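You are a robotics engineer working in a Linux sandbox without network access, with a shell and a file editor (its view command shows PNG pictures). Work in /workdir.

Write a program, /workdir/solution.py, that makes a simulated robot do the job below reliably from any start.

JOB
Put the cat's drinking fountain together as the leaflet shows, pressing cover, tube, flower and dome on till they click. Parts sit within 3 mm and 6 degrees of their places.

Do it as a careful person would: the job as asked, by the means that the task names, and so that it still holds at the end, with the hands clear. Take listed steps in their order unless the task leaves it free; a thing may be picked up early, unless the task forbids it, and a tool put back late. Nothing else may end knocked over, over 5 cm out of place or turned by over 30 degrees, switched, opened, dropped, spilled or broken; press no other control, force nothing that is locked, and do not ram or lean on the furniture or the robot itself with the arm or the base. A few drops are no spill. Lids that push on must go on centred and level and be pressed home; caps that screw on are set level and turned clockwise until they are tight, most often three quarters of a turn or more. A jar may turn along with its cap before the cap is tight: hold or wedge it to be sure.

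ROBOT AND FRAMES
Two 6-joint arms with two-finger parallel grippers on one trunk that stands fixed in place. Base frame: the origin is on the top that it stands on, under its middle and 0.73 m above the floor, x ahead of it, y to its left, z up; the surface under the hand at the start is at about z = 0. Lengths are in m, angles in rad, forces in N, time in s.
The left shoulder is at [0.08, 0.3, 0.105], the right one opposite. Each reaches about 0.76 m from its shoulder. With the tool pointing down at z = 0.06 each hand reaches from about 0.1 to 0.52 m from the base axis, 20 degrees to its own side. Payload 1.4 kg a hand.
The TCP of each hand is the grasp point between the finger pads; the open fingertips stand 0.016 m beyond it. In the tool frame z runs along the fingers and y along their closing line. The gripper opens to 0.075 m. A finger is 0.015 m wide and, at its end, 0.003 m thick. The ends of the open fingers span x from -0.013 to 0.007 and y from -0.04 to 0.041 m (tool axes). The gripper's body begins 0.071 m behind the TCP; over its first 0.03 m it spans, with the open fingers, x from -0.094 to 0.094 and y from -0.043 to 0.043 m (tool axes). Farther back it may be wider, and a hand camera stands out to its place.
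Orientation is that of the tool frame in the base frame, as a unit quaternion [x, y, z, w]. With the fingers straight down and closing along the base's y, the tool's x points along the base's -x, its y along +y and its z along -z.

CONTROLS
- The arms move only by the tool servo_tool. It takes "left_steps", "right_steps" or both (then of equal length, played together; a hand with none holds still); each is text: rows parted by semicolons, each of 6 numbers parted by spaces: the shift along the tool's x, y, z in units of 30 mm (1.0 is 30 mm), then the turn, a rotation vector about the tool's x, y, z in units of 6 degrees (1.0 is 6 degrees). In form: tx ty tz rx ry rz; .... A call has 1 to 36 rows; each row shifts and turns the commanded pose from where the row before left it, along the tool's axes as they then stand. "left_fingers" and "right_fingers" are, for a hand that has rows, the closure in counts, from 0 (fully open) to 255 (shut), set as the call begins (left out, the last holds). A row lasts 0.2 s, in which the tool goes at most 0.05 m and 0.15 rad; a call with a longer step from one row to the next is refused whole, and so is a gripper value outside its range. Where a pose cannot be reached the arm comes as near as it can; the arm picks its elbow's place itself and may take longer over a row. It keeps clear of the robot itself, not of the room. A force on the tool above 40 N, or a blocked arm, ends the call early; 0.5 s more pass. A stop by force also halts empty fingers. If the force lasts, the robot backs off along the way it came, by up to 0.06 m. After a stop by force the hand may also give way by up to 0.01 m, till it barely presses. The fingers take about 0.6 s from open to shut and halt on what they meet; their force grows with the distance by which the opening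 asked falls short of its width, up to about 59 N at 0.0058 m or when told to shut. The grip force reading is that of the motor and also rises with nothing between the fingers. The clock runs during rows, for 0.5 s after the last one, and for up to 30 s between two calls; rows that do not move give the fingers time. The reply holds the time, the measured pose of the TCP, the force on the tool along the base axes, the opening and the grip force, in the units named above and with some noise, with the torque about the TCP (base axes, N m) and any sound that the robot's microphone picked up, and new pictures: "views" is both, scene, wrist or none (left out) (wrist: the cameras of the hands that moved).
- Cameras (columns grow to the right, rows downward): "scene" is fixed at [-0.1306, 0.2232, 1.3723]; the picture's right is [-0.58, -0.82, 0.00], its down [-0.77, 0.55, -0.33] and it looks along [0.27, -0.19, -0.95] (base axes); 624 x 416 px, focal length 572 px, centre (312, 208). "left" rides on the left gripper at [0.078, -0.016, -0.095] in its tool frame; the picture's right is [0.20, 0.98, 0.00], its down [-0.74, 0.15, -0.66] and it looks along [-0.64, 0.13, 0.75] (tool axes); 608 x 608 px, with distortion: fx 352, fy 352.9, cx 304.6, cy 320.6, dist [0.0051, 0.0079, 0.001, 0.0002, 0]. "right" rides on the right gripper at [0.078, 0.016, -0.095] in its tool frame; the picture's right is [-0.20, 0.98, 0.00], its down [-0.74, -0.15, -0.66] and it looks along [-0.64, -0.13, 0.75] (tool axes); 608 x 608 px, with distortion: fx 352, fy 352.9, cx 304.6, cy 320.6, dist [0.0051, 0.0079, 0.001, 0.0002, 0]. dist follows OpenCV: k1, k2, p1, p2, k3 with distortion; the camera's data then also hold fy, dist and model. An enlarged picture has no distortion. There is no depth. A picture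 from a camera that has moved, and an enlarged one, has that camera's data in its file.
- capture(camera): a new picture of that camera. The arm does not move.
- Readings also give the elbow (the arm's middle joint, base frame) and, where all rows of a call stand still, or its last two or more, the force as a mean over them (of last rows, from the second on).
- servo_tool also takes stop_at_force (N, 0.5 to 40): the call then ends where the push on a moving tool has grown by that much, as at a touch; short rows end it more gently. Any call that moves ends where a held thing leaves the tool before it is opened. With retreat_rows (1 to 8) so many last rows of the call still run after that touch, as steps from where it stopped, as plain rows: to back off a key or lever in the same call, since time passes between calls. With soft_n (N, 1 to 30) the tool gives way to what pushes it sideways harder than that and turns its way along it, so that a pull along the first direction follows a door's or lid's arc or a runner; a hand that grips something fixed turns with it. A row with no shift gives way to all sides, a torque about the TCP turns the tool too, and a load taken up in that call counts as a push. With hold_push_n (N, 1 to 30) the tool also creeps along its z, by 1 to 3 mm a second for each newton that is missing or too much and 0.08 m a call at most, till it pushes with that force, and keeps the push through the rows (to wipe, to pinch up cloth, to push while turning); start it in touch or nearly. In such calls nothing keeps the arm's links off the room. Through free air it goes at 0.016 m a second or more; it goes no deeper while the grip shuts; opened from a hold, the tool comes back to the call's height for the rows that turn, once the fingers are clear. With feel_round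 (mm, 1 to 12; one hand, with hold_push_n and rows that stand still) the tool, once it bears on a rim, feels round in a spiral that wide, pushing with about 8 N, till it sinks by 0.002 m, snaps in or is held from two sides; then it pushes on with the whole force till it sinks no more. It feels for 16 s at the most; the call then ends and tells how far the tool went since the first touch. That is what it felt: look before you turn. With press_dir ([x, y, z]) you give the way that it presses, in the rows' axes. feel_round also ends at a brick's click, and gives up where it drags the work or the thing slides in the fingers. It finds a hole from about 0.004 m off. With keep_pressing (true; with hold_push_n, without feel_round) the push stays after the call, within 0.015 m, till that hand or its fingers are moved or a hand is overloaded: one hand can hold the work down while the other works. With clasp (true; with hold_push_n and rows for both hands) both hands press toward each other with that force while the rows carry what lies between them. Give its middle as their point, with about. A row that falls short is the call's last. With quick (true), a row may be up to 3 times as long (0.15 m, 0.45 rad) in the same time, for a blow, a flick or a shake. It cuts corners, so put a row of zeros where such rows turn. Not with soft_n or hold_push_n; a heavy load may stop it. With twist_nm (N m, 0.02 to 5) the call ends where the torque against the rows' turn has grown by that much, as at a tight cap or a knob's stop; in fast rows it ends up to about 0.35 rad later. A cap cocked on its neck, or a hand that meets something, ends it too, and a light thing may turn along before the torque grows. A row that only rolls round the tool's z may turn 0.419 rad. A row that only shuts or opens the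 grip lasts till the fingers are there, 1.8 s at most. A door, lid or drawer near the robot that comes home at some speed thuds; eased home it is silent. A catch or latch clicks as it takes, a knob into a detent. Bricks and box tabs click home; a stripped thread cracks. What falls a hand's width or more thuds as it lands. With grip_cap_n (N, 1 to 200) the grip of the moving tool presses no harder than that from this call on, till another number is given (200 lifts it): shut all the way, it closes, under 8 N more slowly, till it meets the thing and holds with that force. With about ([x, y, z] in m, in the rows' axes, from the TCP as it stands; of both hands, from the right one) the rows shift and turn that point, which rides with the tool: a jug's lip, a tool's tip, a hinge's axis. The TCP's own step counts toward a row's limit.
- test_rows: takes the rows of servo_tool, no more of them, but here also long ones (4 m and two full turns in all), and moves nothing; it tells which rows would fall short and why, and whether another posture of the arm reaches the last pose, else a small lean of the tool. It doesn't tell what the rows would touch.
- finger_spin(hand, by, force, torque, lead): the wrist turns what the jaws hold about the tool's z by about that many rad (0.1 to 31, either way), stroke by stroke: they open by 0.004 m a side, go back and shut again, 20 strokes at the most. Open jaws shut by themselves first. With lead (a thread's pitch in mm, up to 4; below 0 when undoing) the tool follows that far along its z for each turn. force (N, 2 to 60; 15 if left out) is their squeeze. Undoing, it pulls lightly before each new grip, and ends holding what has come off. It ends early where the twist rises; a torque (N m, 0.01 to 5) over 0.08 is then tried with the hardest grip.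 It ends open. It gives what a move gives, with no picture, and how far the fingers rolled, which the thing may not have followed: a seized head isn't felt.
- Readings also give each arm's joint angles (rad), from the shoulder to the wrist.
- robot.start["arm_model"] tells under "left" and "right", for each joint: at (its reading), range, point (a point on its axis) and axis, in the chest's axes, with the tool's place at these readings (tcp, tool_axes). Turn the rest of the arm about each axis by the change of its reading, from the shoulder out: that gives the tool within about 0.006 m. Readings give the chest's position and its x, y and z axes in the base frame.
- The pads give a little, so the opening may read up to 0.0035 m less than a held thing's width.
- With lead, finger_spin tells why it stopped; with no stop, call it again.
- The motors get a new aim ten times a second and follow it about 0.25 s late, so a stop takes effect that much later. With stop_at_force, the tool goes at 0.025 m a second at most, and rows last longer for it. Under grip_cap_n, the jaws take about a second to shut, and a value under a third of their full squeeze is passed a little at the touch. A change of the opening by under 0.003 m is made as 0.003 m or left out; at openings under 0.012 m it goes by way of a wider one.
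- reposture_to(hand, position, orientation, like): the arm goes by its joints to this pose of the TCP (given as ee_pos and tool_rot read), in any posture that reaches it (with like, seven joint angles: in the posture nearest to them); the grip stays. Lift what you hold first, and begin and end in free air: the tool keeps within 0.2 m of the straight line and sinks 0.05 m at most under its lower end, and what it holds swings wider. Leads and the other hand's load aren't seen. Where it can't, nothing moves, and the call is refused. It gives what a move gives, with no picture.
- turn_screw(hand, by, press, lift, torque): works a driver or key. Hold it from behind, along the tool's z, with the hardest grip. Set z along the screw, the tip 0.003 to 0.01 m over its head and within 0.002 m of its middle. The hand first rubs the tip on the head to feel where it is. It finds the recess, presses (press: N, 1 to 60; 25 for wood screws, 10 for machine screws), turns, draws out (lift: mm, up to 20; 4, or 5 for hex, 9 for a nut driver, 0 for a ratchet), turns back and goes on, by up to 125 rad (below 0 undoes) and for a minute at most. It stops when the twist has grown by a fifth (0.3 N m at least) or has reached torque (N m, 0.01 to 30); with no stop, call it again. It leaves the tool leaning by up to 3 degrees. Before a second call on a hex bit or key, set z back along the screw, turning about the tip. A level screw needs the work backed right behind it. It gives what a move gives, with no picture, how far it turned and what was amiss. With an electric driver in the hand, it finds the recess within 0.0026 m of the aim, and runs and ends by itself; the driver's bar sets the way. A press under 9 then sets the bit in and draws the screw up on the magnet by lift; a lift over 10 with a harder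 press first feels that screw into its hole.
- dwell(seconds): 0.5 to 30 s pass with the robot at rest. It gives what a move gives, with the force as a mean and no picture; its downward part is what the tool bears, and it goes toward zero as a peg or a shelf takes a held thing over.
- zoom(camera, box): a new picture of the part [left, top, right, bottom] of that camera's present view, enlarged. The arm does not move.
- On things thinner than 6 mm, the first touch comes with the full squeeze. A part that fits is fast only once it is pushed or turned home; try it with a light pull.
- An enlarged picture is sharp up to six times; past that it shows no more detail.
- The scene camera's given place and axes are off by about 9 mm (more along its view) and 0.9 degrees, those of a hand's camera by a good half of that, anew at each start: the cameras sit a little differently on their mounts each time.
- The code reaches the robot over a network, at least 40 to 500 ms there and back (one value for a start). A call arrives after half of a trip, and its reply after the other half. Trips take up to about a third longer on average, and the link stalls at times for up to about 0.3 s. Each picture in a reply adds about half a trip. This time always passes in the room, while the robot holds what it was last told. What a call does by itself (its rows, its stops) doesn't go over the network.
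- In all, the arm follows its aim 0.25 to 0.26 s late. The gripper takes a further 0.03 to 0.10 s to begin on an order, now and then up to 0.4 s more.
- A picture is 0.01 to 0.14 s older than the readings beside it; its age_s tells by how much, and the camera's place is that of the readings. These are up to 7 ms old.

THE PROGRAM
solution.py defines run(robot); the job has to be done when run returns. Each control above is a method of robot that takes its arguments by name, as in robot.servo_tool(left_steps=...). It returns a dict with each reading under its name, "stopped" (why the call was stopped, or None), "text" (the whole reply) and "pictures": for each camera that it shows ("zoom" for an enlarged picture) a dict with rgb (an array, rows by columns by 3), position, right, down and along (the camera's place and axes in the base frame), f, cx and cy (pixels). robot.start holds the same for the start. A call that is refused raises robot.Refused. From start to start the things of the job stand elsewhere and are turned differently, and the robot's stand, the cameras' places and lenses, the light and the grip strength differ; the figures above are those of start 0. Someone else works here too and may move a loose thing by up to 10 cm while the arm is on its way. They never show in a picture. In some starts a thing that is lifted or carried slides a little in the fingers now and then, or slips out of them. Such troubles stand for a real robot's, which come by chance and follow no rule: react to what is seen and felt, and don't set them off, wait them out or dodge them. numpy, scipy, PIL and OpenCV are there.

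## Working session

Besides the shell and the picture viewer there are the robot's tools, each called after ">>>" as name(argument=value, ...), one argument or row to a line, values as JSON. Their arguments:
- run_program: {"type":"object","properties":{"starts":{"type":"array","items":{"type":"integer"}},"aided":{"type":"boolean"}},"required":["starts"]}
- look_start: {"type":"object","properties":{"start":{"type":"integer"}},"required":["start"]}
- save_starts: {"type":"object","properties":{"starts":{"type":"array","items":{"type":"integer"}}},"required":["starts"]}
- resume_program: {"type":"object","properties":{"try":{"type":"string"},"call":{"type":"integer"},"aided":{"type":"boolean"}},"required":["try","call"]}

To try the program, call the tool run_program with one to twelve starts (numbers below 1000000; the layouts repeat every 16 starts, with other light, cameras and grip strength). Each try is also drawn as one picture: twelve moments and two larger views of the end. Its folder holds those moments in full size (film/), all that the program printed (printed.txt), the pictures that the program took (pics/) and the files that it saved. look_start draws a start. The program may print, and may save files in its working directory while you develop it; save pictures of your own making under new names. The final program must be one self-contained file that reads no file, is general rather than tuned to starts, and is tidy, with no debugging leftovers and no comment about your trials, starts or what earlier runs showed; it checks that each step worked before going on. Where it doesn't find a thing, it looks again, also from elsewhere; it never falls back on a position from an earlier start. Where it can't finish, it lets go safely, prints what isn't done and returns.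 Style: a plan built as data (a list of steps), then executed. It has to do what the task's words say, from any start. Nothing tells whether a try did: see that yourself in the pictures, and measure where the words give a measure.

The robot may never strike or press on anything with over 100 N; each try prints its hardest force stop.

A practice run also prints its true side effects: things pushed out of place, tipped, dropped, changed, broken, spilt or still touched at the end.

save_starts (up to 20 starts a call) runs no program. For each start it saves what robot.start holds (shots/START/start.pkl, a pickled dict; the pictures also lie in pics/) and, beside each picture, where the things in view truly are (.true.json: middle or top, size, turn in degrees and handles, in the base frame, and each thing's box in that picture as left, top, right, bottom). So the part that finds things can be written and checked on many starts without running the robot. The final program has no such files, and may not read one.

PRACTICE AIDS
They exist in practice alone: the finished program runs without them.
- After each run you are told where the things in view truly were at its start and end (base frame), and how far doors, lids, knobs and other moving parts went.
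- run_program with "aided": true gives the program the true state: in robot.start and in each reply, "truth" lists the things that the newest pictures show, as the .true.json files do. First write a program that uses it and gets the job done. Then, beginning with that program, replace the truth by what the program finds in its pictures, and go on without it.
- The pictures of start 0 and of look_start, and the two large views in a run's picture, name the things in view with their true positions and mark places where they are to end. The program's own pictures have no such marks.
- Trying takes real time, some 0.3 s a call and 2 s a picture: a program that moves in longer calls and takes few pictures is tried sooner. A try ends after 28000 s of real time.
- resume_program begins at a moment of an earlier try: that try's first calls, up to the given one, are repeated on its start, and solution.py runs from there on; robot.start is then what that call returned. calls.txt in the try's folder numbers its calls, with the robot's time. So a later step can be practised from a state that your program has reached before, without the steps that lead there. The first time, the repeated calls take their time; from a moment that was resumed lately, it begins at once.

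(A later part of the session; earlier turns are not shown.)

View /workdir/pics/m0.png

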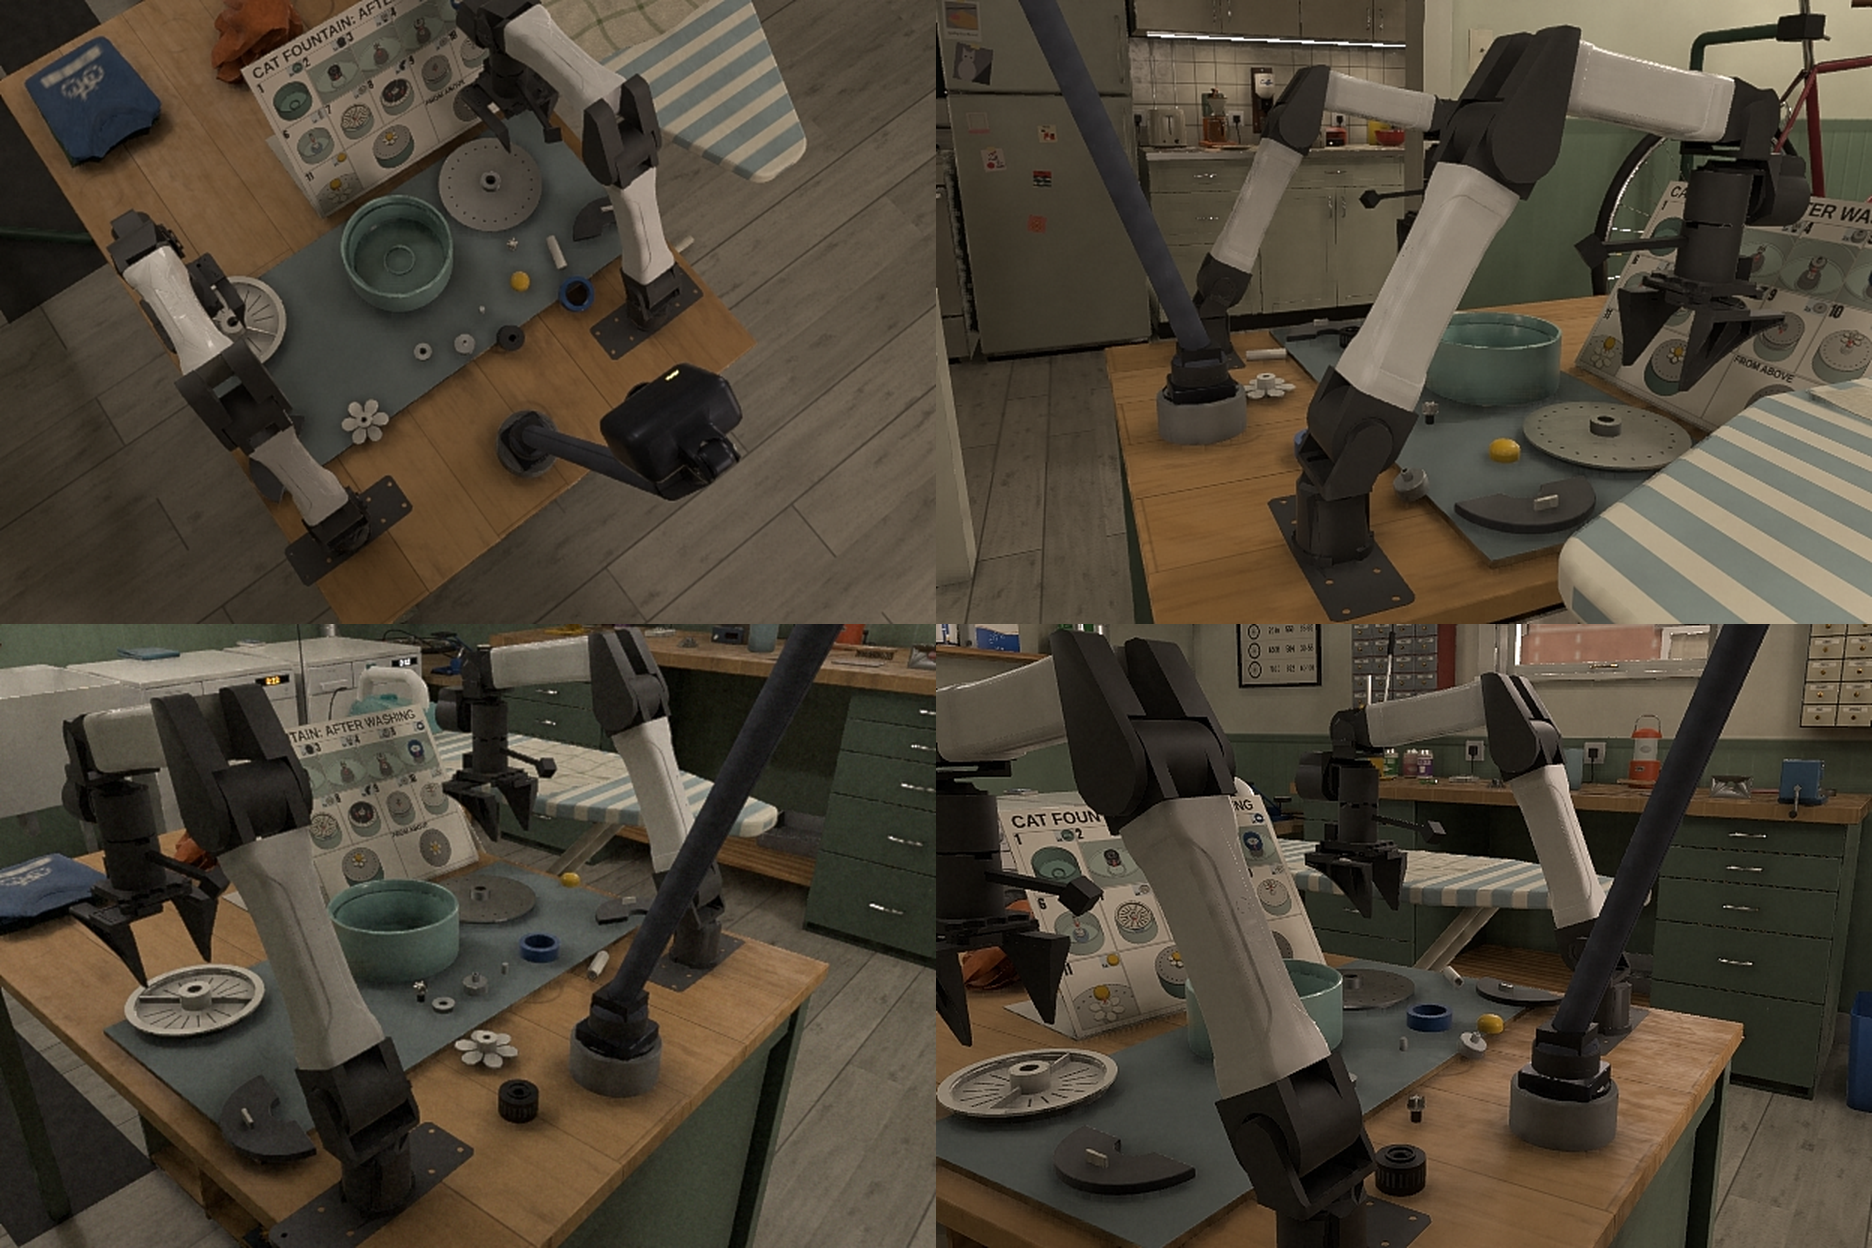

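```bash
cd /workdir; python3 -c "
import json,collections
T=collections.defaultdict(list)
for s in range(16):
    seen={}
    for c in ['scene','left','right']:
        d=json.load(open(f'shots/{s}/pics/000_{c}.true.json'))
        for t in d['things']:
            if 'size' in t: seen[(t['name'],tuple(t['centre']))]=t
            else: seen[(t['name'],)]=t
    for t in seen.values(): T[t['name']].append((s,t))
for n,l in T.items():
    print(n,l[0][1].get('size'))
    for s,t in l: print('   ',s,t.get('centre'),t.get('yaw'),t.get('tilt'),t.get('foot_top_z'), [k for k in t if k not in ('name','centre','size','yaw','tilt','foot_top_z','box')])
" | grep -v corners; grep -- '---' all.txt | cut -c1-60
```

```text
cordless pump [0.042, 0.042, 0.029]
    0 [0.155, -0.083, 0.021] 130.0 22 [-0.004, 0.045] []
    1 [0.263, 0.215, 0.024] 132.0 0 [0.009, 0.038] []
    2 [0.034, 0.127, 0.015] 12.0 0 [0.0, 0.029] []
    3 [0.075, 0.171, 0.015] 47.0 0 [0.0, 0.029] []
    4 [0.13, 0.177, 0.015] 135.0 0 [0.0, 0.029] []
    5 [0.167, 0.097, 0.024] 14.0 0 [0.009, 0.038] []
    6 [0.153, -0.022, 0.02] 66.0 20 [-0.003, 0.043] []
    7 [0.222, 0.11, 0.024] -90.0 0 [0.009, 0.038] []
    8 [0.222, 0.089, 0.024] 73.0 0 [0.009, 0.038] []
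    9 [0.135, 0.124, 0.015] -121.0 0 [0.0, 0.029] []
    10 [0.355, 0.346, 0.024] -73.0 0 [0.009, 0.038] []
    11 [0.188, -0.135, 0.024] 122.0 0 [0.009, 0.038] []
    12 [0.181, 0.048, 0.024] -53.0 0 [0.009, 0.038] []
    13 [0.177, -0.084, 0.024] -174.0 0 [0.009, 0.038] []
    14 [0.144, -0.173, 0.015] 8.0 0 [0.0, 0.029] []
    15 [0.155, -0.029, 0.021] -163.0 21 [-0.002, 0.043] []
impeller [0.018, 0.018, 0.024]
    0 [0.284, -0.184, 0.021] -172.0 0 [0.009, 0.034] []
    1 [0.241, -0.109, 0.021] 37.0 0 [0.009, 0.034] []
    2 [0.255, 0.052, 0.021] -116.0 0 [0.009, 0.034] []
    3 [0.125, 0.062, 0.012] 122.0 0 [0.0, 0.025] []
    4 [0.285, -0.209, 0.021] -90.0 0 [0.009, 0.034] []
    5 [0.283, -0.151, 0.021] 81.0 0 [0.009, 0.034] []
    6 [0.042, 0.138, 0.012] -162.0 0 [0.0, 0.025] []
    7 [0.113, 0.12, 0.012] 50.0 180 [0.0, 0.025] []
    8 [0.095, 0.135, 0.012] -80.0 0 [0.0, 0.025] []
    9 [0.242, 0.067, 0.021] 162.0 0 [0.009, 0.034] []
    10 [0.17, 0.122, 0.021] -68.0 0 [0.009, 0.034] []
    11 [0.167, -0.193, 0.021] -40.0 0 [0.009, 0.034] []
    12 [0.108, 0.162, 0.012] -45.0 180 [0.0, 0.025] []
    13 [0.204, 0.073, 0.021] 167.0 0 [0.009, 0.034] []
    14 [0.205, 0.078, 0.021] -46.0 0 [0.009, 0.034] []
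    15 [0.23, 0.161, 0.021] 46.0 0 [0.009, 0.034] []
foam ring [0.058, 0.058, 0.019]
    0 [0.152, -0.219, 0.016] 16.0 13 [-0.001, 0.033] []
    1 [0.106, -0.119, 0.01] 18.0 0 [0.0, 0.019] []
    2 [0.222, -0.15, 0.019] -90.0 0 [0.009, 0.028] []
    3 [0.24, -0.167, 0.019] -74.0 0 [0.009, 0.028] []
    4 [0.189, -0.13, 0.019] 20.0 0 [0.009, 0.028] []
    5 [0.178, -0.138, 0.019] -99.0 0 [0.009, 0.028] []
    6 [0.222, -0.15, 0.019] -90.0 0 [0.009, 0.028] []
    7 [0.21, -0.201, 0.019] 113.0 0 [0.009, 0.028] []
    9 [0.195, -0.135, 0.019] 113.0 0 [0.009, 0.028] []
    10 [0.23, -0.159, 0.019] -114.0 0 [0.009, 0.028] []
    11 [0.226, -0.033, 0.019] -39.0 0 [0.009, 0.028] []
    12 [0.196, -0.137, 0.019] 9.0 0 [0.009, 0.028] []
    13 [0.182, -0.169, 0.019] -9.0 0 [0.009, 0.028] []
    14 [0.141, -0.109, 0.014] 7.0 10 [-0.001, 0.029] []
    15 [0.097, 0.144, 0.01] 147.0 0 [0.0, 0.019] []
filter dish [0.167, 0.167, 0.025]
    0 [0.441, 0.268, 0.022] 129.0 0 [0.009, 0.034] []
    1 [0.449, 0.222, 0.022] -22.0 0 [0.009, 0.034] []
    2 [0.456, 0.25, 0.022] -49.0 0 [0.009, 0.034] []
    3 [0.479, 0.226, 0.022] 22.0 0 [0.009, 0.034] []
    4 [0.398, 0.19, 0.022] -90.0 0 [0.009, 0.034] []
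    5 [0.422, 0.281, 0.022] -80.0 0 [0.009, 0.034] []
    6 [0.447, 0.188, 0.022] -11.0 0 [0.009, 0.034] []
    7 [0.466, 0.216, 0.022] -25.0 0 [0.009, 0.034] []
    8 [0.442, 0.267, 0.022] 2.0 0 [0.009, 0.034] []
    9 [0.443, 0.241, 0.022] 123.0 0 [0.009, 0.034] []
    10 [0.398, 0.19, 0.022] -90.0 0 [0.009, 0.034] []
    11 [0.461, 0.259, 0.022] 115.0 0 [0.009, 0.034] []
    12 [0.5, 0.186, 0.021] -172.0 7 [-0.002, 0.044] []
    13 [0.446, 0.218, 0.022] -7.0 0 [0.009, 0.034] []
    14 [0.459, 0.188, 0.022] 179.0 0 [0.009, 0.034] []
    15 [0.471, 0.294, 0.022] 36.0 0 [0.009, 0.034] []
carbon filter [0.067, 0.141, 0.02]
    0 [0.225, 0.333, 0.019] 41.0 0 [0.009, 0.029] []
    0 [0.234, -0.354, 0.019] -23.0 0 [0.009, 0.029] []
    1 [0.243, 0.307, 0.019] 90.0 0 [0.009, 0.029] []
    1 [0.243, -0.337, 0.019] -90.0 0 [0.009, 0.029] []
    2 [0.205, 0.331, 0.019] 77.0 0 [0.009, 0.029] []
    2 [0.202, -0.358, 0.019] -30.0 0 [0.009, 0.029] []
    3 [0.285, 0.296, 0.019] 89.0 0 [0.009, 0.029] []
    3 [0.202, -0.323, 0.019] 75.0 0 [0.009, 0.029] []
    4 [0.211, 0.322, 0.019] -76.0 0 [0.009, 0.029] []
    4 [0.194, -0.334, 0.019] -83.0 0 [0.009, 0.029] []
    5 [0.243, 0.307, 0.019] 90.0 0 [0.009, 0.029] []
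    5 [0.2, -0.337, 0.019] -178.0 0 [0.009, 0.029] []
    6 [0.243, 0.307, 0.019] 90.0 0 [0.009, 0.029] []
    6 [0.219, -0.336, 0.019] -55.0 0 [0.009, 0.029] []
    7 [0.216, 0.31, 0.019] 101.0 0 [0.009, 0.029] []
    7 [0.207, -0.328, 0.019] 61.0 0 [0.009, 0.029] []
    8 [0.228, 0.335, 0.019] 142.0 0 [0.009, 0.029] []
    8 [0.154, -0.344, 0.017] -177.0 12 [-0.001, 0.035] []
    9 [0.202, 0.346, 0.019] 120.0 0 [0.009, 0.029] []
    9 [0.191, -0.26, 0.019] -175.0 0 [0.009, 0.029] []
    10 [0.243, 0.307, 0.019] 90.0 0 [0.009, 0.029] []
    10 [0.3, -0.374, 0.019] -90.0 0 [0.009, 0.029] []
    11 [0.243, 0.357, 0.019] 90.0 0 [0.009, 0.029] []
    11 [0.243, -0.287, 0.019] -90.0 0 [0.009, 0.029] []
    12 [0.243, 0.307, 0.019] 90.0 0 [0.009, 0.029] []
    12 [0.243, -0.337, 0.019] -90.0 0 [0.009, 0.029] []
    13 [0.257, 0.267, 0.019] -10.0 0 [0.009, 0.029] []
    13 [0.243, -0.337, 0.019] -90.0 0 [0.009, 0.029] []
    14 [0.243, 0.307, 0.019] 90.0 0 [0.009, 0.029] []
    14 [0.202, -0.344, 0.019] -13.0 0 [0.009, 0.029] []
    15 [0.243, 0.357, 0.019] 90.0 0 [0.009, 0.029] []
    15 [0.243, -0.287, 0.019] -90.0 0 [0.009, 0.029] []
drinking plate [0.18, 0.18, 0.024]
    0 [0.4, -0.225, 0.021] -90.0 0 [0.009, 0.033] []
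    1 [0.4, -0.225, 0.021] -90.0 0 [0.009, 0.033] []
    2 [0.4, -0.225, 0.021] -90.0 0 [0.009, 0.033] []
    3 [0.4, -0.225, 0.021] -90.0 0 [0.009, 0.033] []
    4 [0.4, -0.225, 0.021] -90.0 0 [0.009, 0.033] []
    5 [0.4, -0.225, 0.021] -90.0 0 [0.009, 0.033] []
    6 [0.4, -0.225, 0.021] -90.0 0 [0.009, 0.033] []
    7 [0.4, -0.225, 0.021] -90.0 0 [0.009, 0.033] []
    8 [0.4, -0.225, 0.021] -90.0 0 [0.009, 0.033] []
    9 [0.4, -0.225, 0.021] -90.0 0 [0.009, 0.033] []
    10 [0.4, -0.225, 0.021] -90.0 0 [0.009, 0.033] []
    11 [0.4, -0.175, 0.021] -90.0 0 [0.009, 0.033] []
    12 [0.4, -0.225, 0.021] -90.0 0 [0.009, 0.033] []
    13 [0.4, -0.225, 0.021] -90.0 0 [0.009, 0.033] []
    14 [0.365, -0.236, 0.021] 175.0 0 [0.009, 0.033] []
    15 [0.4, -0.175, 0.021] -90.0 0 [0.009, 0.033] []
impeller cover [0.033, 0.033, 0.024]
    0 [0.191, -0.017, 0.021] -180.0 0 [0.009, 0.033] []
    1 [0.154, -0.246, 0.018] 13.0 23 [-0.001, 0.036] []
    2 [0.222, -0.015, 0.021] -90.0 0 [0.009, 0.033] []
    3 [0.155, -0.119, 0.018] 124.0 24 [-0.003, 0.038] []
    4 [0.168, -0.043, 0.021] 111.0 0 [0.009, 0.033] []
    5 [0.174, -0.061, 0.021] 106.0 0 [0.009, 0.033] []
    6 [0.138, -0.107, 0.012] 131.0 0 [0.0, 0.024] []
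    8 [0.157, 0.066, 0.018] 21.0 27 [-0.002, 0.039] []
    9 [0.222, -0.015, 0.021] -90.0 0 [0.009, 0.033] []
    10 [0.25, -0.054, 0.021] 149.0 0 [0.009, 0.033] []
    11 [0.182, 0.073, 0.021] -47.0 0 [0.009, 0.033] []
    12 [0.187, -0.028, 0.021] -168.0 0 [0.009, 0.033] []
    13 [0.108, 0.194, 0.012] -30.0 0 [0.0, 0.024] []
    14 [0.183, -0.001, 0.021] -179.0 0 [0.009, 0.033] []
    15 [0.167, -0.183, 0.021] -82.0 0 [0.009, 0.033] []
riser tube [0.016, 0.016, 0.058]
    0 [0.23, -0.238, 0.017] 67.0 90 [0.009, 0.025] []
    1 [0.129, 0.225, 0.008] -100.0 90 [0.0, 0.016] []
    2 [0.142, -0.179, 0.008] -162.0 90 [0.0, 0.016] []
    3 [0.304, -0.349, 0.017] 25.0 90 [0.009, 0.025] []
    4 [0.271, 0.11, 0.017] -1.0 90 [0.009, 0.025] []
    5 [0.285, 0.164, 0.017] -29.0 90 [0.009, 0.025] []
    6 [0.304, 0.111, 0.017] 7.0 90 [0.009, 0.025] []
    7 [0.251, -0.078, 0.017] -65.0 90 [0.007, 0.026] []
    8 [0.15, 0.219, 0.008] -178.0 90 [0.0, 0.016] []
    9 [0.122, -0.133, 0.008] -98.0 90 [0.0, 0.016] []
    10 [0.136, -0.109, 0.008] -31.0 90 [0.0, 0.016] []
    11 [0.151, -0.102, 0.014] -60.0 78 [-0.001, 0.029] []
    12 [0.21, -0.223, 0.017] -60.0 90 [0.009, 0.025] []
    13 [0.262, -0.193, 0.017] -9.0 90 [0.009, 0.025] []
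    14 [0.193, -0.052, 0.017] -67.0 90 [0.009, 0.025] []
    15 [0.127, -0.119, 0.008] 126.0 90 [0.0, 0.016] []
flower spout [0.074, 0.068, 0.026]
    0 [0.181, 0.186, 0.022] 64.0 0 [0.009, 0.035] []
    1 [0.094, 0.08, 0.013] 105.0 0 [0.0, 0.026] []
    2 [0.124, 0.075, 0.013] 28.0 0 [0.0, 0.026] []
    4 [0.242, 0.192, 0.022] -156.0 0 [0.009, 0.035] []
    5 [0.18, 0.208, 0.022] 165.0 0 [0.009, 0.035] []
    6 [0.222, 0.2, 0.022] -90.0 0 [0.009, 0.035] []
    7 [0.156, 0.202, 0.019] -161.0 23 [-0.011, 0.049] []
    8 [0.18, -0.033, 0.022] 21.0 0 [0.009, 0.035] []
    9 [0.257, 0.183, 0.022] 35.0 0 [0.009, 0.035] []
    11 [0.249, 0.26, 0.022] -8.0 0 [0.009, 0.035] []
    12 [0.305, 0.195, 0.022] -111.0 0 [0.009, 0.035] []
    13 [0.266, 0.133, 0.022] 94.0 0 [0.009, 0.035] []
    14 [0.246, 0.153, 0.022] 10.0 0 [0.009, 0.035] []
    15 [0.287, 0.236, 0.022] -164.0 0 [0.009, 0.035] []
flower dome [0.032, 0.032, 0.018]
    0 [0.226, -0.157, 0.018] 7.0 0 [0.009, 0.027] []
    1 [0.275, -0.22, 0.018] 74.0 0 [0.009, 0.027] []
    2 [0.336, -0.383, 0.018] 122.0 0 [0.009, 0.027] []
    3 [0.169, -0.193, 0.018] -71.0 0 [0.009, 0.027] []
    4 [0.175, -0.215, 0.018] -93.0 0 [0.009, 0.027] []
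    5 [0.249, -0.025, 0.018] 167.0 0 [0.009, 0.027] []
    6 [0.171, -0.234, 0.018] -120.0 0 [0.009, 0.027] []
    7 [0.367, -0.363, 0.018] -180.0 0 [0.009, 0.027] []
    8 [0.324, -0.35, 0.018] 167.0 0 [0.009, 0.027] []
    9 [0.169, -0.011, 0.018] 101.0 0 [0.009, 0.027] []
    10 [0.165, -0.39, 0.014] 15.0 20 [-0.002, 0.03] []
    11 [0.223, -0.209, 0.018] -149.0 0 [0.009, 0.027] []
    12 [0.093, -0.107, 0.009] -24.0 0 [0.0, 0.018] []
    13 [0.2, -0.251, 0.018] -118.0 0 [0.009, 0.027] []
    14 [0.214, -0.182, 0.018] 49.0 0 [0.009, 0.027] []
    15 [0.265, -0.201, 0.018] 148.0 0 [0.009, 0.027] []
fountain leaflet [0.42, 0.193, 0.265]
    0 [0.615, -0.164, 0.133] -91.0 0 [0.0, 0.265] []
    1 [0.632, -0.186, 0.133] -91.0 0 [0.0, 0.265] []
    2 [0.639, -0.169, 0.133] -92.0 0 [0.0, 0.265] []
    3 [0.638, -0.129, 0.133] -99.0 0 [0.0, 0.265] []
    4 [0.642, -0.152, 0.133] -82.0 0 [0.0, 0.265] []
    5 [0.64, -0.133, 0.133] -86.0 0 [0.0, 0.265] []
    6 [0.648, -0.155, 0.133] -91.0 0 [0.0, 0.265] []
    7 [0.63, -0.128, 0.133] -89.0 0 [0.0, 0.265] []
    8 [0.656, -0.092, 0.133] -100.0 0 [0.0, 0.265] []
    9 [0.65, -0.127, 0.133] -84.0 0 [0.0, 0.265] []
    10 [0.664, -0.116, 0.133] -80.0 0 [0.0, 0.265] []
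    11 [0.642, -0.106, 0.133] -86.0 0 [0.0, 0.265] []
    12 [0.633, -0.16, 0.133] -90.0 0 [0.0, 0.265] []
    13 [0.605, -0.138, 0.133] -89.0 0 [0.0, 0.265] []
    14 [0.616, -0.181, 0.133] -87.0 0 [0.0, 0.265] []
    15 [0.632, -0.134, 0.133] -93.0 0 [0.0, 0.265] []
fountain basin [0.18, 0.18, 0.076]
    0 [0.375, -0.015, 0.047] -90.0 0 [0.009, 0.085] []
    1 [0.375, -0.015, 0.047] -90.0 0 [0.009, 0.085] []
    2 [0.375, -0.015, 0.047] -90.0 0 [0.009, 0.085] []
    3 [0.375, -0.015, 0.047] -90.0 0 [0.009, 0.085] []
    4 [0.375, -0.015, 0.047] -90.0 0 [0.009, 0.085] []
    5 [0.375, -0.015, 0.047] -90.0 0 [0.009, 0.085] []
    6 [0.375, -0.015, 0.047] -90.0 0 [0.009, 0.085] []
    7 [0.375, -0.015, 0.047] -90.0 0 [0.009, 0.085] []
    8 [0.375, -0.015, 0.047] -90.0 0 [0.009, 0.085] []
    9 [0.375, -0.015, 0.047] -90.0 0 [0.009, 0.085] []
    10 [0.375, -0.015, 0.047] -90.0 0 [0.009, 0.085] []
    11 [0.375, 0.035, 0.047] -90.0 0 [0.009, 0.085] []
    12 [0.375, -0.015, 0.047] -90.0 0 [0.009, 0.085] []
    13 [0.375, -0.015, 0.047] -90.0 0 [0.009, 0.085] []
    14 [0.375, -0.015, 0.047] -90.0 0 [0.009, 0.085] []
    15 [0.375, 0.035, 0.047] -90.0 0 [0.009, 0.085] []
drying board [0.74, 0.33, 0.023]
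    0 [0.33, -0.015, 0.012] -90.0 0 [0.0, 0.023] []
    1 [0.33, -0.015, 0.012] -90.0 0 [0.0, 0.023] []
    2 [0.33, -0.015, 0.012] -90.0 0 [0.0, 0.023] []
    3 [0.33, -0.015, 0.012] -90.0 0 [0.0, 0.023] []
    4 [0.33, -0.015, 0.012] -90.0 0 [0.0, 0.023] []
    5 [0.33, -0.015, 0.012] -90.0 0 [0.0, 0.023] []
    6 [0.33, -0.015, 0.012] -90.0 0 [0.0, 0.023] []
    7 [0.33, -0.015, 0.012] -90.0 0 [0.0, 0.023] []
    8 [0.33, -0.015, 0.012] -90.0 0 [0.0, 0.023] []
    9 [0.33, -0.015, 0.012] -90.0 0 [0.0, 0.023] []
    10 [0.33, -0.015, 0.012] -90.0 0 [0.0, 0.023] []
    11 [0.33, 0.035, 0.012] -90.0 0 [0.0, 0.023] []
    12 [0.33, -0.015, 0.012] -90.0 0 [0.0, 0.023] []
    13 [0.33, -0.015, 0.012] -90.0 0 [0.0, 0.023] []
    14 [0.33, -0.015, 0.012] -90.0 0 [0.0, 0.023] []
    15 [0.33, 0.035, 0.012] -90.0 0 [0.0, 0.023] []
linen napkin None
badge stand leaflet [0.42, 0.193, 0.265]
    1 [0.175, -0.309, -0.207] -180.0 0 [-0.34, -0.075] []
    8 [0.175, -0.309, -0.207] -180.0 0 [-0.34, -0.075] []
hub leaflet [0.42, 0.193, 0.265]
    8 [0.61, -0.309, -0.207] -180.0 0 [-0.34, -0.075] []
--- 0 {'position': [-0.1306, 0.2232, 1.3723], 'right': [-0.5
--- 1 {'position': [-0.1186, -0.8592, 0.3438], 'right': [0.9
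--- 2 {'position': [-0.3615, 0.63, 0.5415], 'right': [-0.744
--- 3 {'position': [-0.2426, 0.7245, 0.3627], 'right': [-0.8
--- 4 {'position': [-0.4089, 0.5668, 0.5653], 'right': [-0.6
--- 5 {'position': [-0.0273, 0.1001, 1.0391], 'right': [-0.3
--- 6 {'position': [0.1143, 0.2294, 1.0329], 'right': [-0.91
--- 7 {'position': [-0.3443, 0.5612, 0.4075], 'right': [-0.7
--- 8 {'position': [-0.7386, -0.6367, 0.6151], 'right': [0.5
--- 9 {'position': [-0.2409, 0.2667, 1.3765], 'right': [-0.4
--- 10 {'position': [-0.5765, 0.9057, 0.4005], 'right': [-0.
--- 11 {'position': [0.0975, -0.0103, 1.0821], 'right': [0.0
--- 12 {'position': [-0.3191, 0.5513, 0.4971], 'right': [-0.
--- 13 {'position': [-0.0767, -0.0033, 1.0086], 'right': [-0
--- 14 {'position': [-0.4171, 0.5483, 0.5181], 'right': [-0.
--- 15 {'position': [0.1051, -0.0412, 1.0947], 'right': [-0.
```

View /workdir/pics/m1.png

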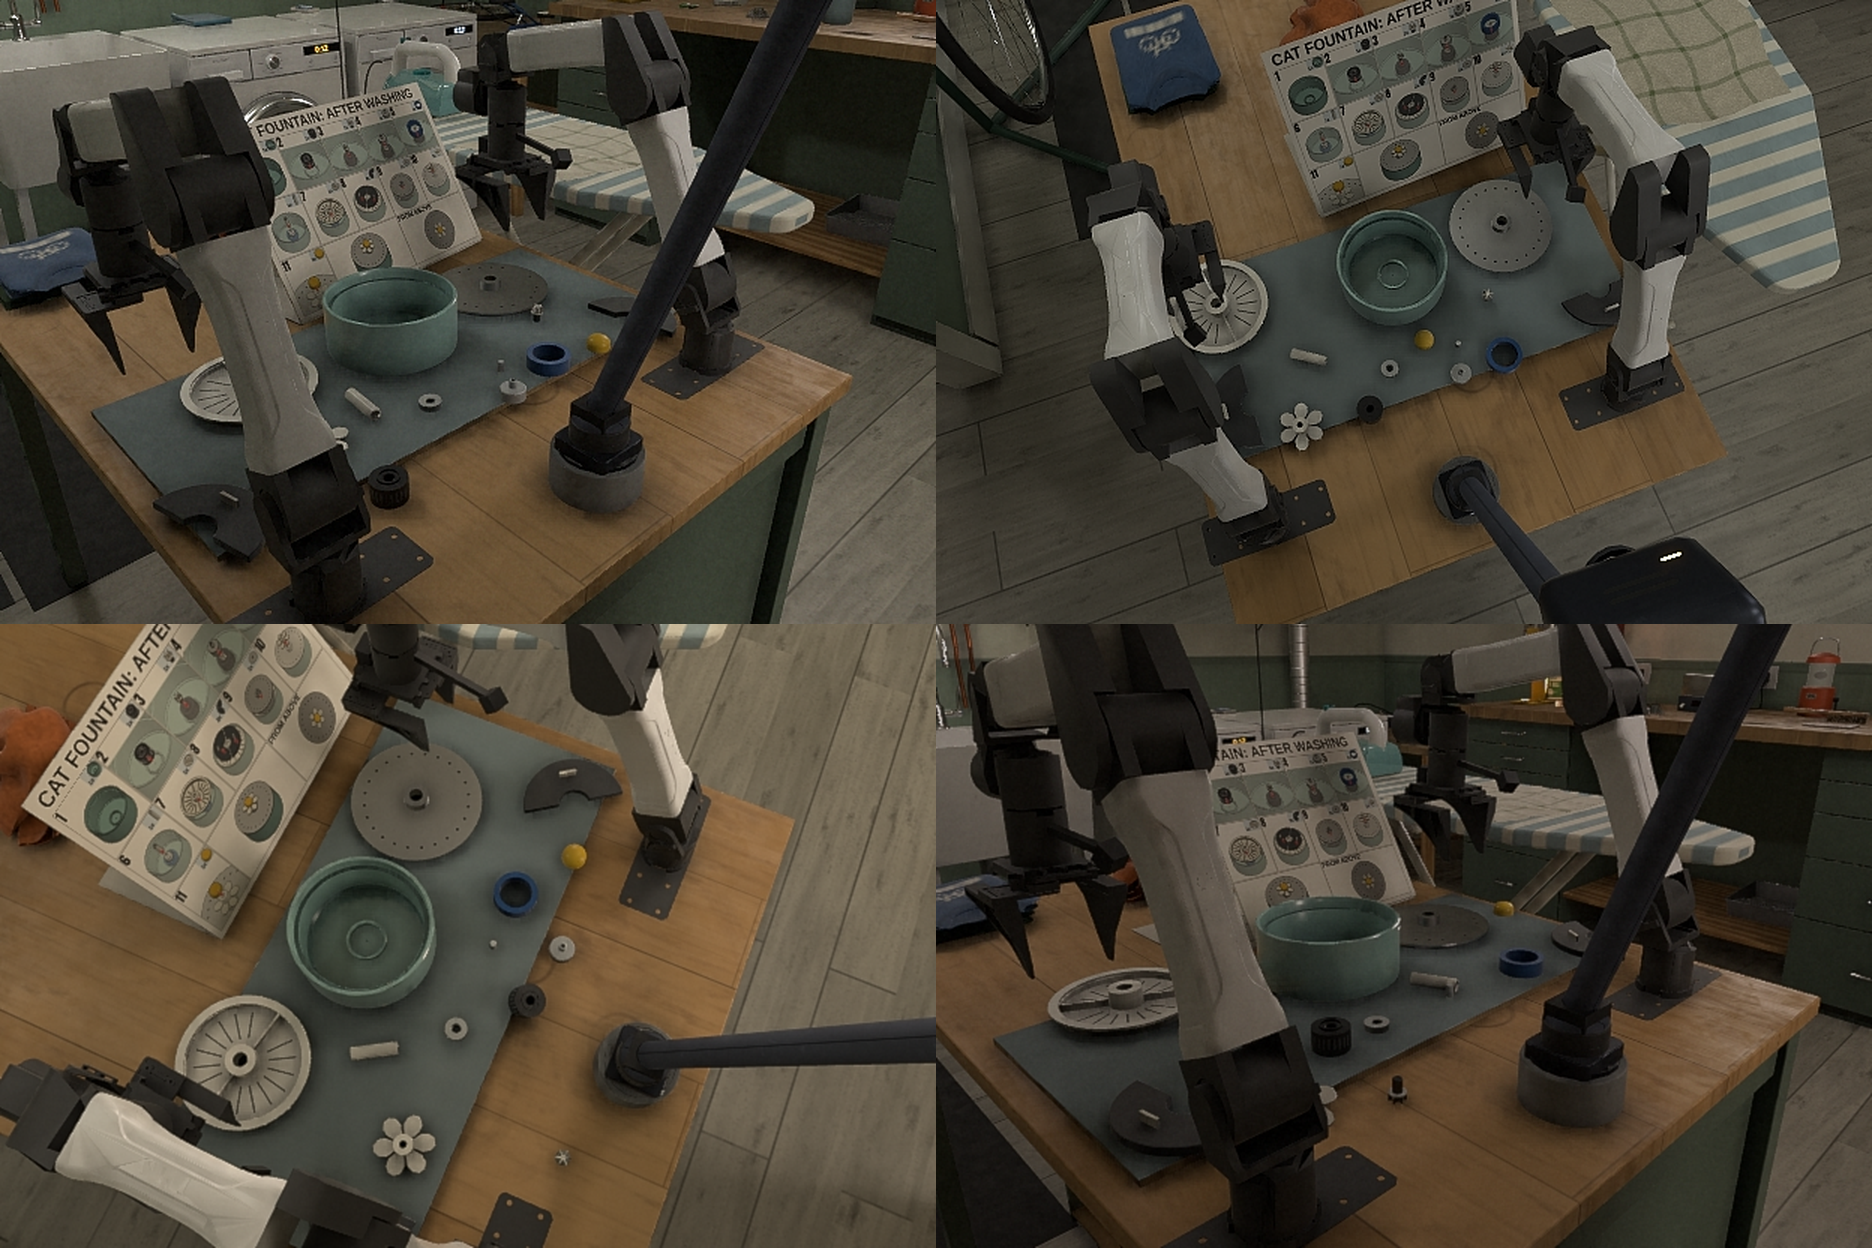

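```bash
cd /workdir; cat > solution.py <<'EOF'
import numpy as np
from PIL import Image
def run(robot):
    def z(name, box, cam='scene'):
        r = robot.zoom(camera=cam, box=box)
        p = r['pictures']['zoom']
        print(name, p['rgb'].shape, {k:v for k,v in p.items() if k!='rgb'})
        Image.fromarray(p['rgb']).save(name+'.png')
    print(robot.start.keys())
    print([m for m in dir(robot) if not m.startswith('_')])
    z('zleaf', [210, 0, 400, 150])
    z('zl1', [220, 20, 310, 90])
    z('zl2', [300, 0, 390, 70])
    z('zl3', [230, 70, 320, 145])
    z('zl4', [300, 40, 400, 115])
EOF
```

```text
(no output)
```

>>> run_program(
  starts=[5],
  aided=true,
)

```text
start 5: the program ran to its end; ended at 1 s after 5 calls; force stops 0; side effects: none; picture: runs/002_start5/film.png
truly, at the start (base frame, m): cordless pump middle [0.167, 0.097, 0.024], turned 14.0 degrees; impeller middle [0.283, -0.151, 0.021], turned 81.0 degrees; foam ring middle [0.178, -0.138, 0.019], turned -99.0 degrees; filter dish middle [0.422, 0.281, 0.022], turned -80.0 degrees; carbon filter middle [0.243, 0.307, 0.019], turned 90.0 degrees; carbon filter middle [0.2, -0.337, 0.019], turned -178.0 degrees; drinking plate middle [0.4, -0.225, 0.021], turned -90.0 degrees; impeller cover middle [0.174, -0.061, 0.021], turned 106.0 degrees; riser tube middle [0.285, 0.164, 0.017], turned -29.0 degrees; flower spout middle [0.18, 0.208, 0.022], turned 165.0 degrees; flower dome middle [0.249, -0.025, 0.018], turned 167.0 degrees; fountain leaflet middle [0.64, -0.133, 0.133], turned -86.0 degrees; fountain basin middle [0.375, -0.015, 0.047], turned -90.0 degrees; drying board middle [0.33, -0.015, 0.012], turned -90.0 degrees; linen napkin middle [0.568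, -0.602, 0.131], its own corners [[0.735, -0.441, 0.132], [0.431, -0.437, 0.134], [0.413, -0.744, 0.131], [0.718, -0.749, 0.131]], 100% lying open
truly, at the end (base frame, m): cordless pump middle [0.167, 0.097, 0.024], turned 14.0 degrees; impeller middle [0.283, -0.151, 0.021], turned 81.0 degrees; foam ring middle [0.178, -0.138, 0.019], turned -99.0 degrees; filter dish middle [0.422, 0.281, 0.022], turned -80.0 degrees; carbon filter middle [0.243, 0.307, 0.019], turned 90.0 degrees; carbon filter middle [0.2, -0.337, 0.019], turned -178.0 degrees; drinking plate middle [0.4, -0.225, 0.021], turned -90.0 degrees; impeller cover middle [0.174, -0.061, 0.021], turned 106.0 degrees; riser tube middle [0.285, 0.164, 0.017], turned -29.0 degrees; flower spout middle [0.18, 0.208, 0.022], turned 165.0 degrees; flower dome middle [0.249, -0.025, 0.018], turned 167.0 degrees; fountain leaflet middle [0.64, -0.133, 0.133], turned -86.0 degrees; fountain basin middle [0.375, -0.015, 0.047], turned -90.0 degrees; drying board middle [0.33, -0.015, 0.012], turned -90.0 degrees; linen napkin middle [0.568, -0.602, 0.131], its own corners [[0.735, -0.441, 0.132], [0.431, -0.437, 0.134], [0.413, -0.744, 0.131], [0.718, -0.749, 0.131]], 100% lying open
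dict_keys(['stopped', 'text', 'time', 'left_ee_pos', 'left_tool_rot', 'left_contact_force', 'left_ft_torque', 'left_finger_gap', 'left_grip_force', 'left_joint angles', 'left_elbow', 'right_ee_pos', 'right_tool_rot', 'right_contact_force', 'right_ft_torque', 'right_finger_gap', 'right_grip_force', 'right_joint angles', 'right_elbow', 'chest position', 'chest axes', 'truth', 'pictures', 'arm_model'])
['Refused', 'start']
zleaf (416, 624, 3) {'position': array([-0.0273,  0.1001,  1.0391]), 'right': array([-0.3403, -0.9403,  0.    ]), 'down': array([-0.8927,  0.323 , -0.3141]), 'along': array([ 0.2953, -0.1069, -0.9494]), 'f': 1190.5, 'cx': 331.4, 'cy': 576.9, 'age_s': 0.035}
zl1 (416, 624, 3) {'position': array([-0.0273,  0.1001,  1.0391]), 'right': array([-0.3403, -0.9403,  0.    ]), 'down': array([-0.8927,  0.323 , -0.3141]), 'along': array([ 0.2953, -0.1069, -0.9494]), 'f': 2551.0, 'cx': 591.3, 'cy': 1117.3, 'age_s': 0.065}
zl2 (416, 624, 3) {'position': array([-0.0273,  0.1001,  1.0391]), 'right': array([-0.3403, -0.9403,  0.    ]), 'down': array([-0.8927,  0.323 , -0.3141]), 'along': array([ 0.2953, -0.1069, -0.9494]), 'f': 2551.0, 'cx': 115.9, 'cy': 1236.1, 'age_s': 0.086}
zl3 (416, 624, 3) {'position': array([-0.0273,  0.1001,  1.0391]), 'right': array([-0.3403, -0.9403,  0.    ]), 'down': array([-0.8927,  0.323 , -0.3141]), 'along': array([ 0.2953, -0.1069, -0.9494]), 'f': 2380.9, 'cx': 517.2, 'cy': 765.4, 'age_s': 0.096}
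zl4 (416, 624, 3) {'position': array([-0.0273,  0.1001,  1.0391]), 'right': array([-0.3403, -0.9403,  0.    ]), 'down': array([-0.8927,  0.323 , -0.3141]), 'along': array([ 0.2953, -0.1069, -0.9494]), 'f': 2380.9, 'cx': 101.2, 'cy': 931.8, 'age_s': 0.079}
```

```bash
cd /workdir; ls -R runs | head -60; cd runs/002_start5; python3 -c "
from PIL import Image
import glob
im=Image.new('RGB',(1248,832))
for i in range(4):
    f=glob.glob(f'**/zl{i+1}.png',recursive=True)[0]
    im.paste(Image.open(f),((i%2)*624,(i//2)*416))
im=im.resize((1872,1248),Image.LANCZOS).point(lambda v:min(255,int(v*1.6)))
im.save('/workdir/pics/leaf.png')
"
```

```text
runs:
002_start5

runs/002_start5:
calls.txt
film
film.png
pics
printed.txt
solution.py
zl1.png
zl2.png
zl3.png
zl4.png
zleaf.png

runs/002_start5/film:
00_0s.png
01_0s.png
02_0s.png
03_0s.png
04_0s.png
05_0s.png
06_1s.png
07_1s.png
08_1s.png
09_1s.png
10_1s.png
11_1s.png

runs/002_start5/pics:
000_left.json
000_left.png
000_right.json
000_right.png
000_scene.json
000_scene.png
001_zoom.json
001_zoom.png
002_zoom.json
002_zoom.png
003_zoom.json
003_zoom.png
004_zoom.json
004_zoom.png
005_zoom.json
005_zoom.png
```

View /workdir/pics/leaf.png

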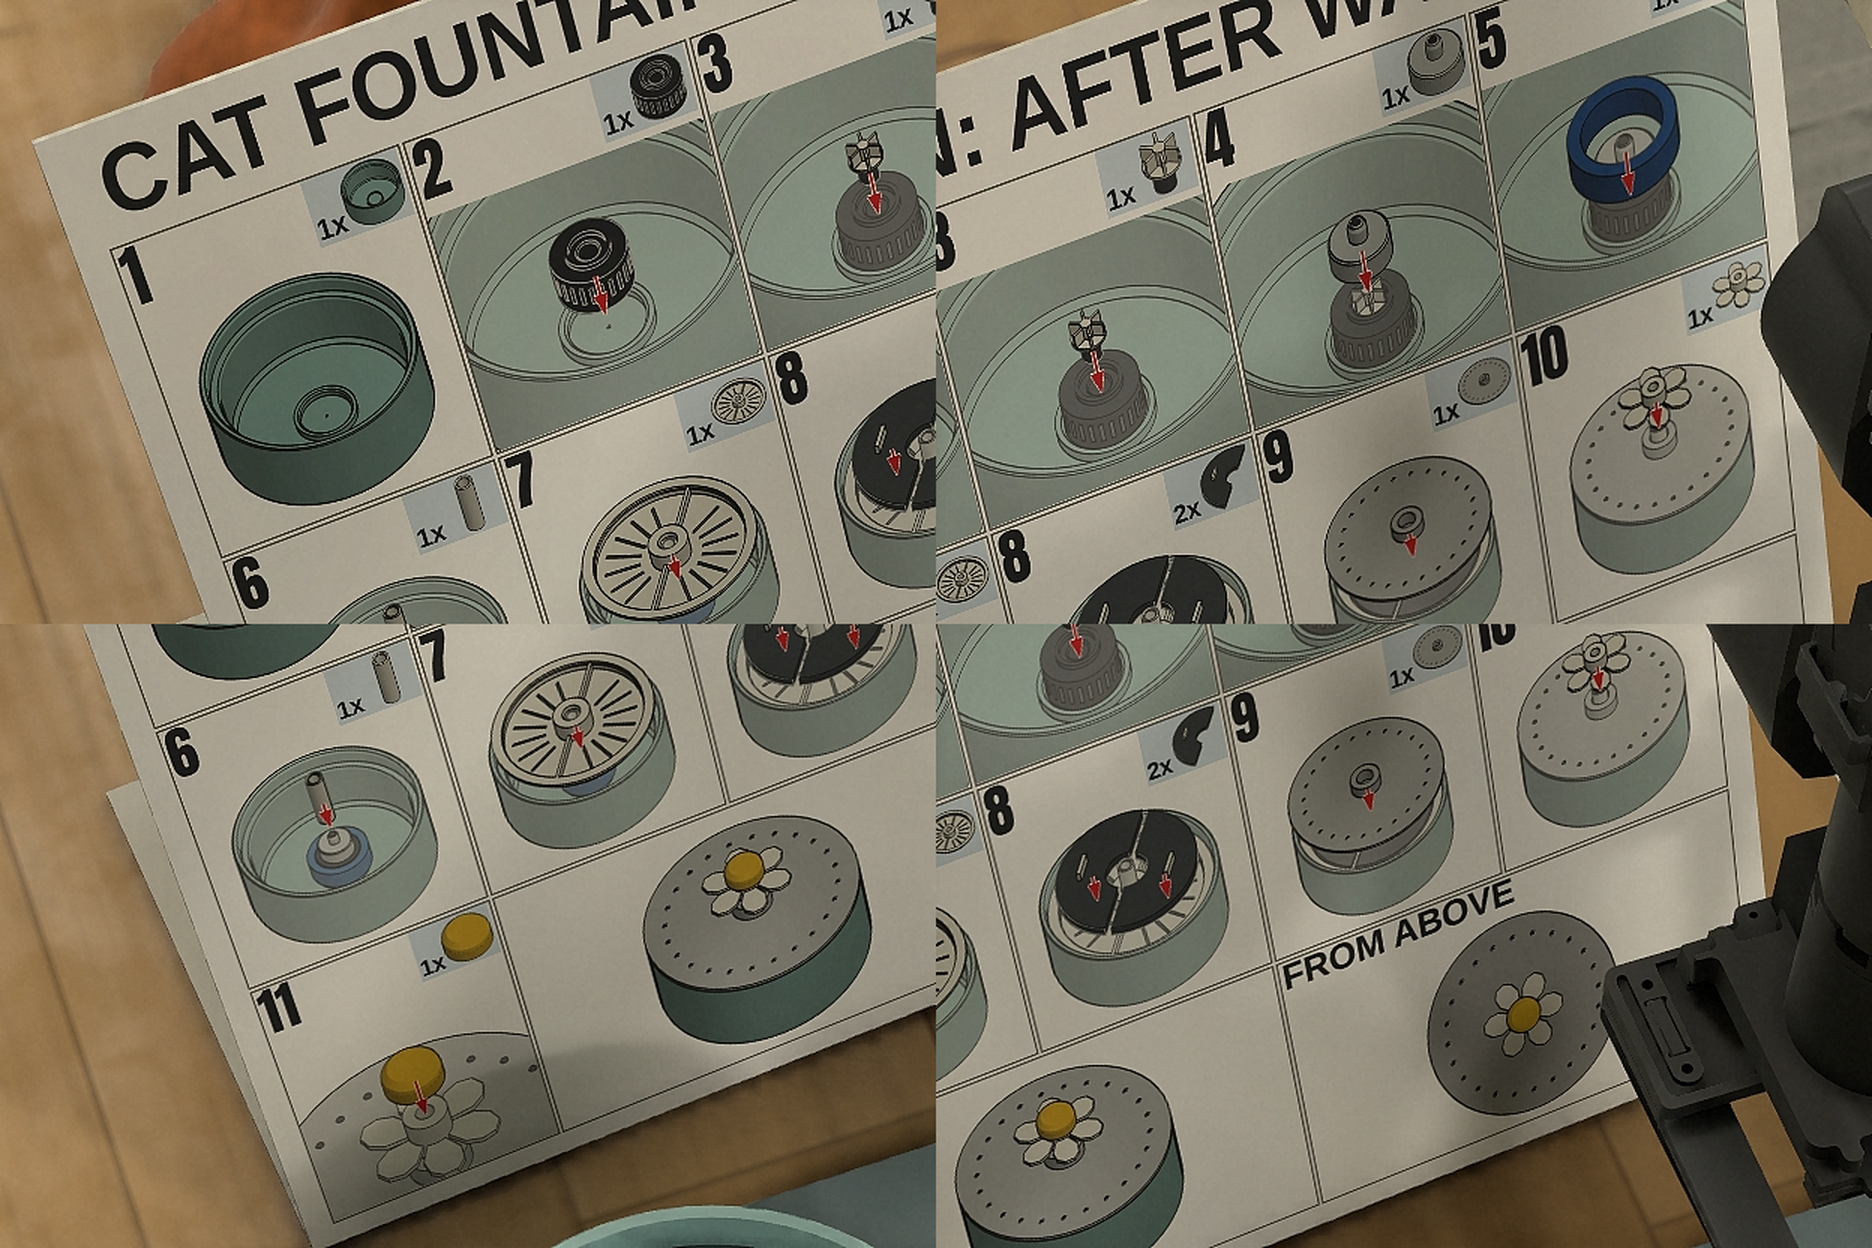

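>>> look_start(
  start=11,
)

```text
time: 0.0
left_ee_pos: [0.3962, 0.2946, 0.1123]
left_tool_rot: [-0.001, 1.0, -0.004, -0.009]
left_contact_force: [-0.2, 0.4, 0.5]
left_ft_torque: [0.03, 0.0, 0.0]
left_finger_gap: 0.0751
left_grip_force: 0.0
left_joint angles: [0.009, 0.44, 0.0, 1.339, 1.381, 1.562, 0.012]
left_elbow: [0.193, 0.299, 0.344]
right_ee_pos: [0.397, -0.2955, 0.1188]
right_tool_rot: [-0.001, 1.0, 0.004, -0.017]
right_contact_force: [0.3, -0.5, 0.5]
right_ft_torque: [0.01, -0.03, -0.01]
right_finger_gap: 0.0751
right_grip_force: 0.1
right_joint angles: [0.009, 0.461, 0.0, 1.286, 1.428, 1.562, 0.007]
right_elbow: [0.197, -0.2991, 0.341]
chest position: [-0.0002, -0.0002, 0.105]
chest axes: [[1.0, 0.0, 0.0], [0.0, 1.0, 0.0], [0.0, 0.0, 1.0]]
pictures: runs/003_start11/pics/000_scene.png, runs/003_start11/pics/000_right.png, runs/003_start11/pics/000_left.png
```

```bash
cd /workdir; pip list 2>/dev/null | head -40; cat runs/002_start5/calls.txt; mkdir -p dev; cat > dev/base.py <<'EOF'
import numpy as np, pickle, time
from scipy.spatial.transform import Rotation as Rot
def pose(r,h):
    T=np.eye(4); T[:3,:3]=Rot.from_quat(r[h+'_tool_rot']).as_matrix(); T[:3,3]=r[h+'_ee_pos']; return T
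def rows_to(A,B,step=0.03,turn=0.12,n=None):
    d=B[:3,3]-A[:3,3]; w=Rot.from_matrix(A[:3,:3].T@B[:3,:3]).as_rotvec()
    n=n or max(1,int(np.ceil(max(np.linalg.norm(d)/step,np.linalg.norm(w)/turn))))
    R=A[:3,:3]; out=[]
    for i in range(n):
        out.append(np.r_[R.T@d/n/0.03,w/n/np.radians(6)]); R=R@Rot.from_rotvec(w/n).as_matrix()
    return out
def txt(rows): return '; '.join(' '.join('%.4f'%v for v in r) for r in rows)
DOWN=np.diag([-1.,1,-1])
def mk(p,yaw=0,pitch=0):
    T=np.eye(4); T[:3,:3]=Rot.from_euler('z',yaw,degrees=True).as_matrix()@Rot.from_euler('y',pitch,degrees=True).as_matrix()@DOWN; T[:3,3]=p; return T
EOF
cat dev/base.py > solution.py; cat >> solution.py <<'EOF'
def run(robot):
    r=robot.start; h='left'
    def show(tag,r):
        T=pose(r,h); e=Rot.from_matrix(T[:3,:3]@DOWN.T).as_rotvec(degrees=True)
        print(tag,'t=%.2f'%r['time'],np.round(T[:3,3]*1000,1),np.round(e,2),r[h+'_contact_force'],r['stopped'])
    show('start',r)
    for i in range(3):
        r=robot.servo_tool(left_steps='0 0 0 0 0 0'); show('zero',r)
    print(r['text']); print(r.keys())
    for i in range(2):
        r=robot.servo_tool(left_steps='0 0 -1 0 0 0'); show('up30',r)
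    r=robot.servo_tool(left_steps='0 0 0 0 0 0'); show('zero',r)
    for i in range(6):
        r=robot.servo_tool(left_steps='0.0333 0 0 0 0 0'); show('x-1',r)
    for i in range(8):
        r=robot.servo_tool(left_steps='-0.0333 0 0 0 0 0'); show('x+1',r)
    for i in range(6):
        r=robot.servo_tool(left_steps='0 0.0333 0 0 0 0'); show('y+1',r)
    for i in range(8):
        r=robot.servo_tool(left_steps='0 -0.0333 0 0 0 0'); show('y-1',r)
    for i in range(8):
        r=robot.servo_tool(left_steps='0 0 0.0333 0 0 0'); show('z-1',r)
    for i in range(4):
        r=robot.servo_tool(left_steps='0 0 0 0 0.1667 0'); show('ry+1',r)
    for i in range(4):
        r=robot.servo_tool(left_steps='0 0 0 0 -0.1667 0'); show('ry-1',r)
    r=robot.dwell(seconds=3); show('dwell',r)
    r=robot.test_rows(left_steps='8 -5 0 0 0 0'); print(r)
EOF
```

```text
1 0.1 s zoom
2 0.3 s zoom
3 0.5 s zoom
4 0.7 s zoom
5 1.0 s zoom
```

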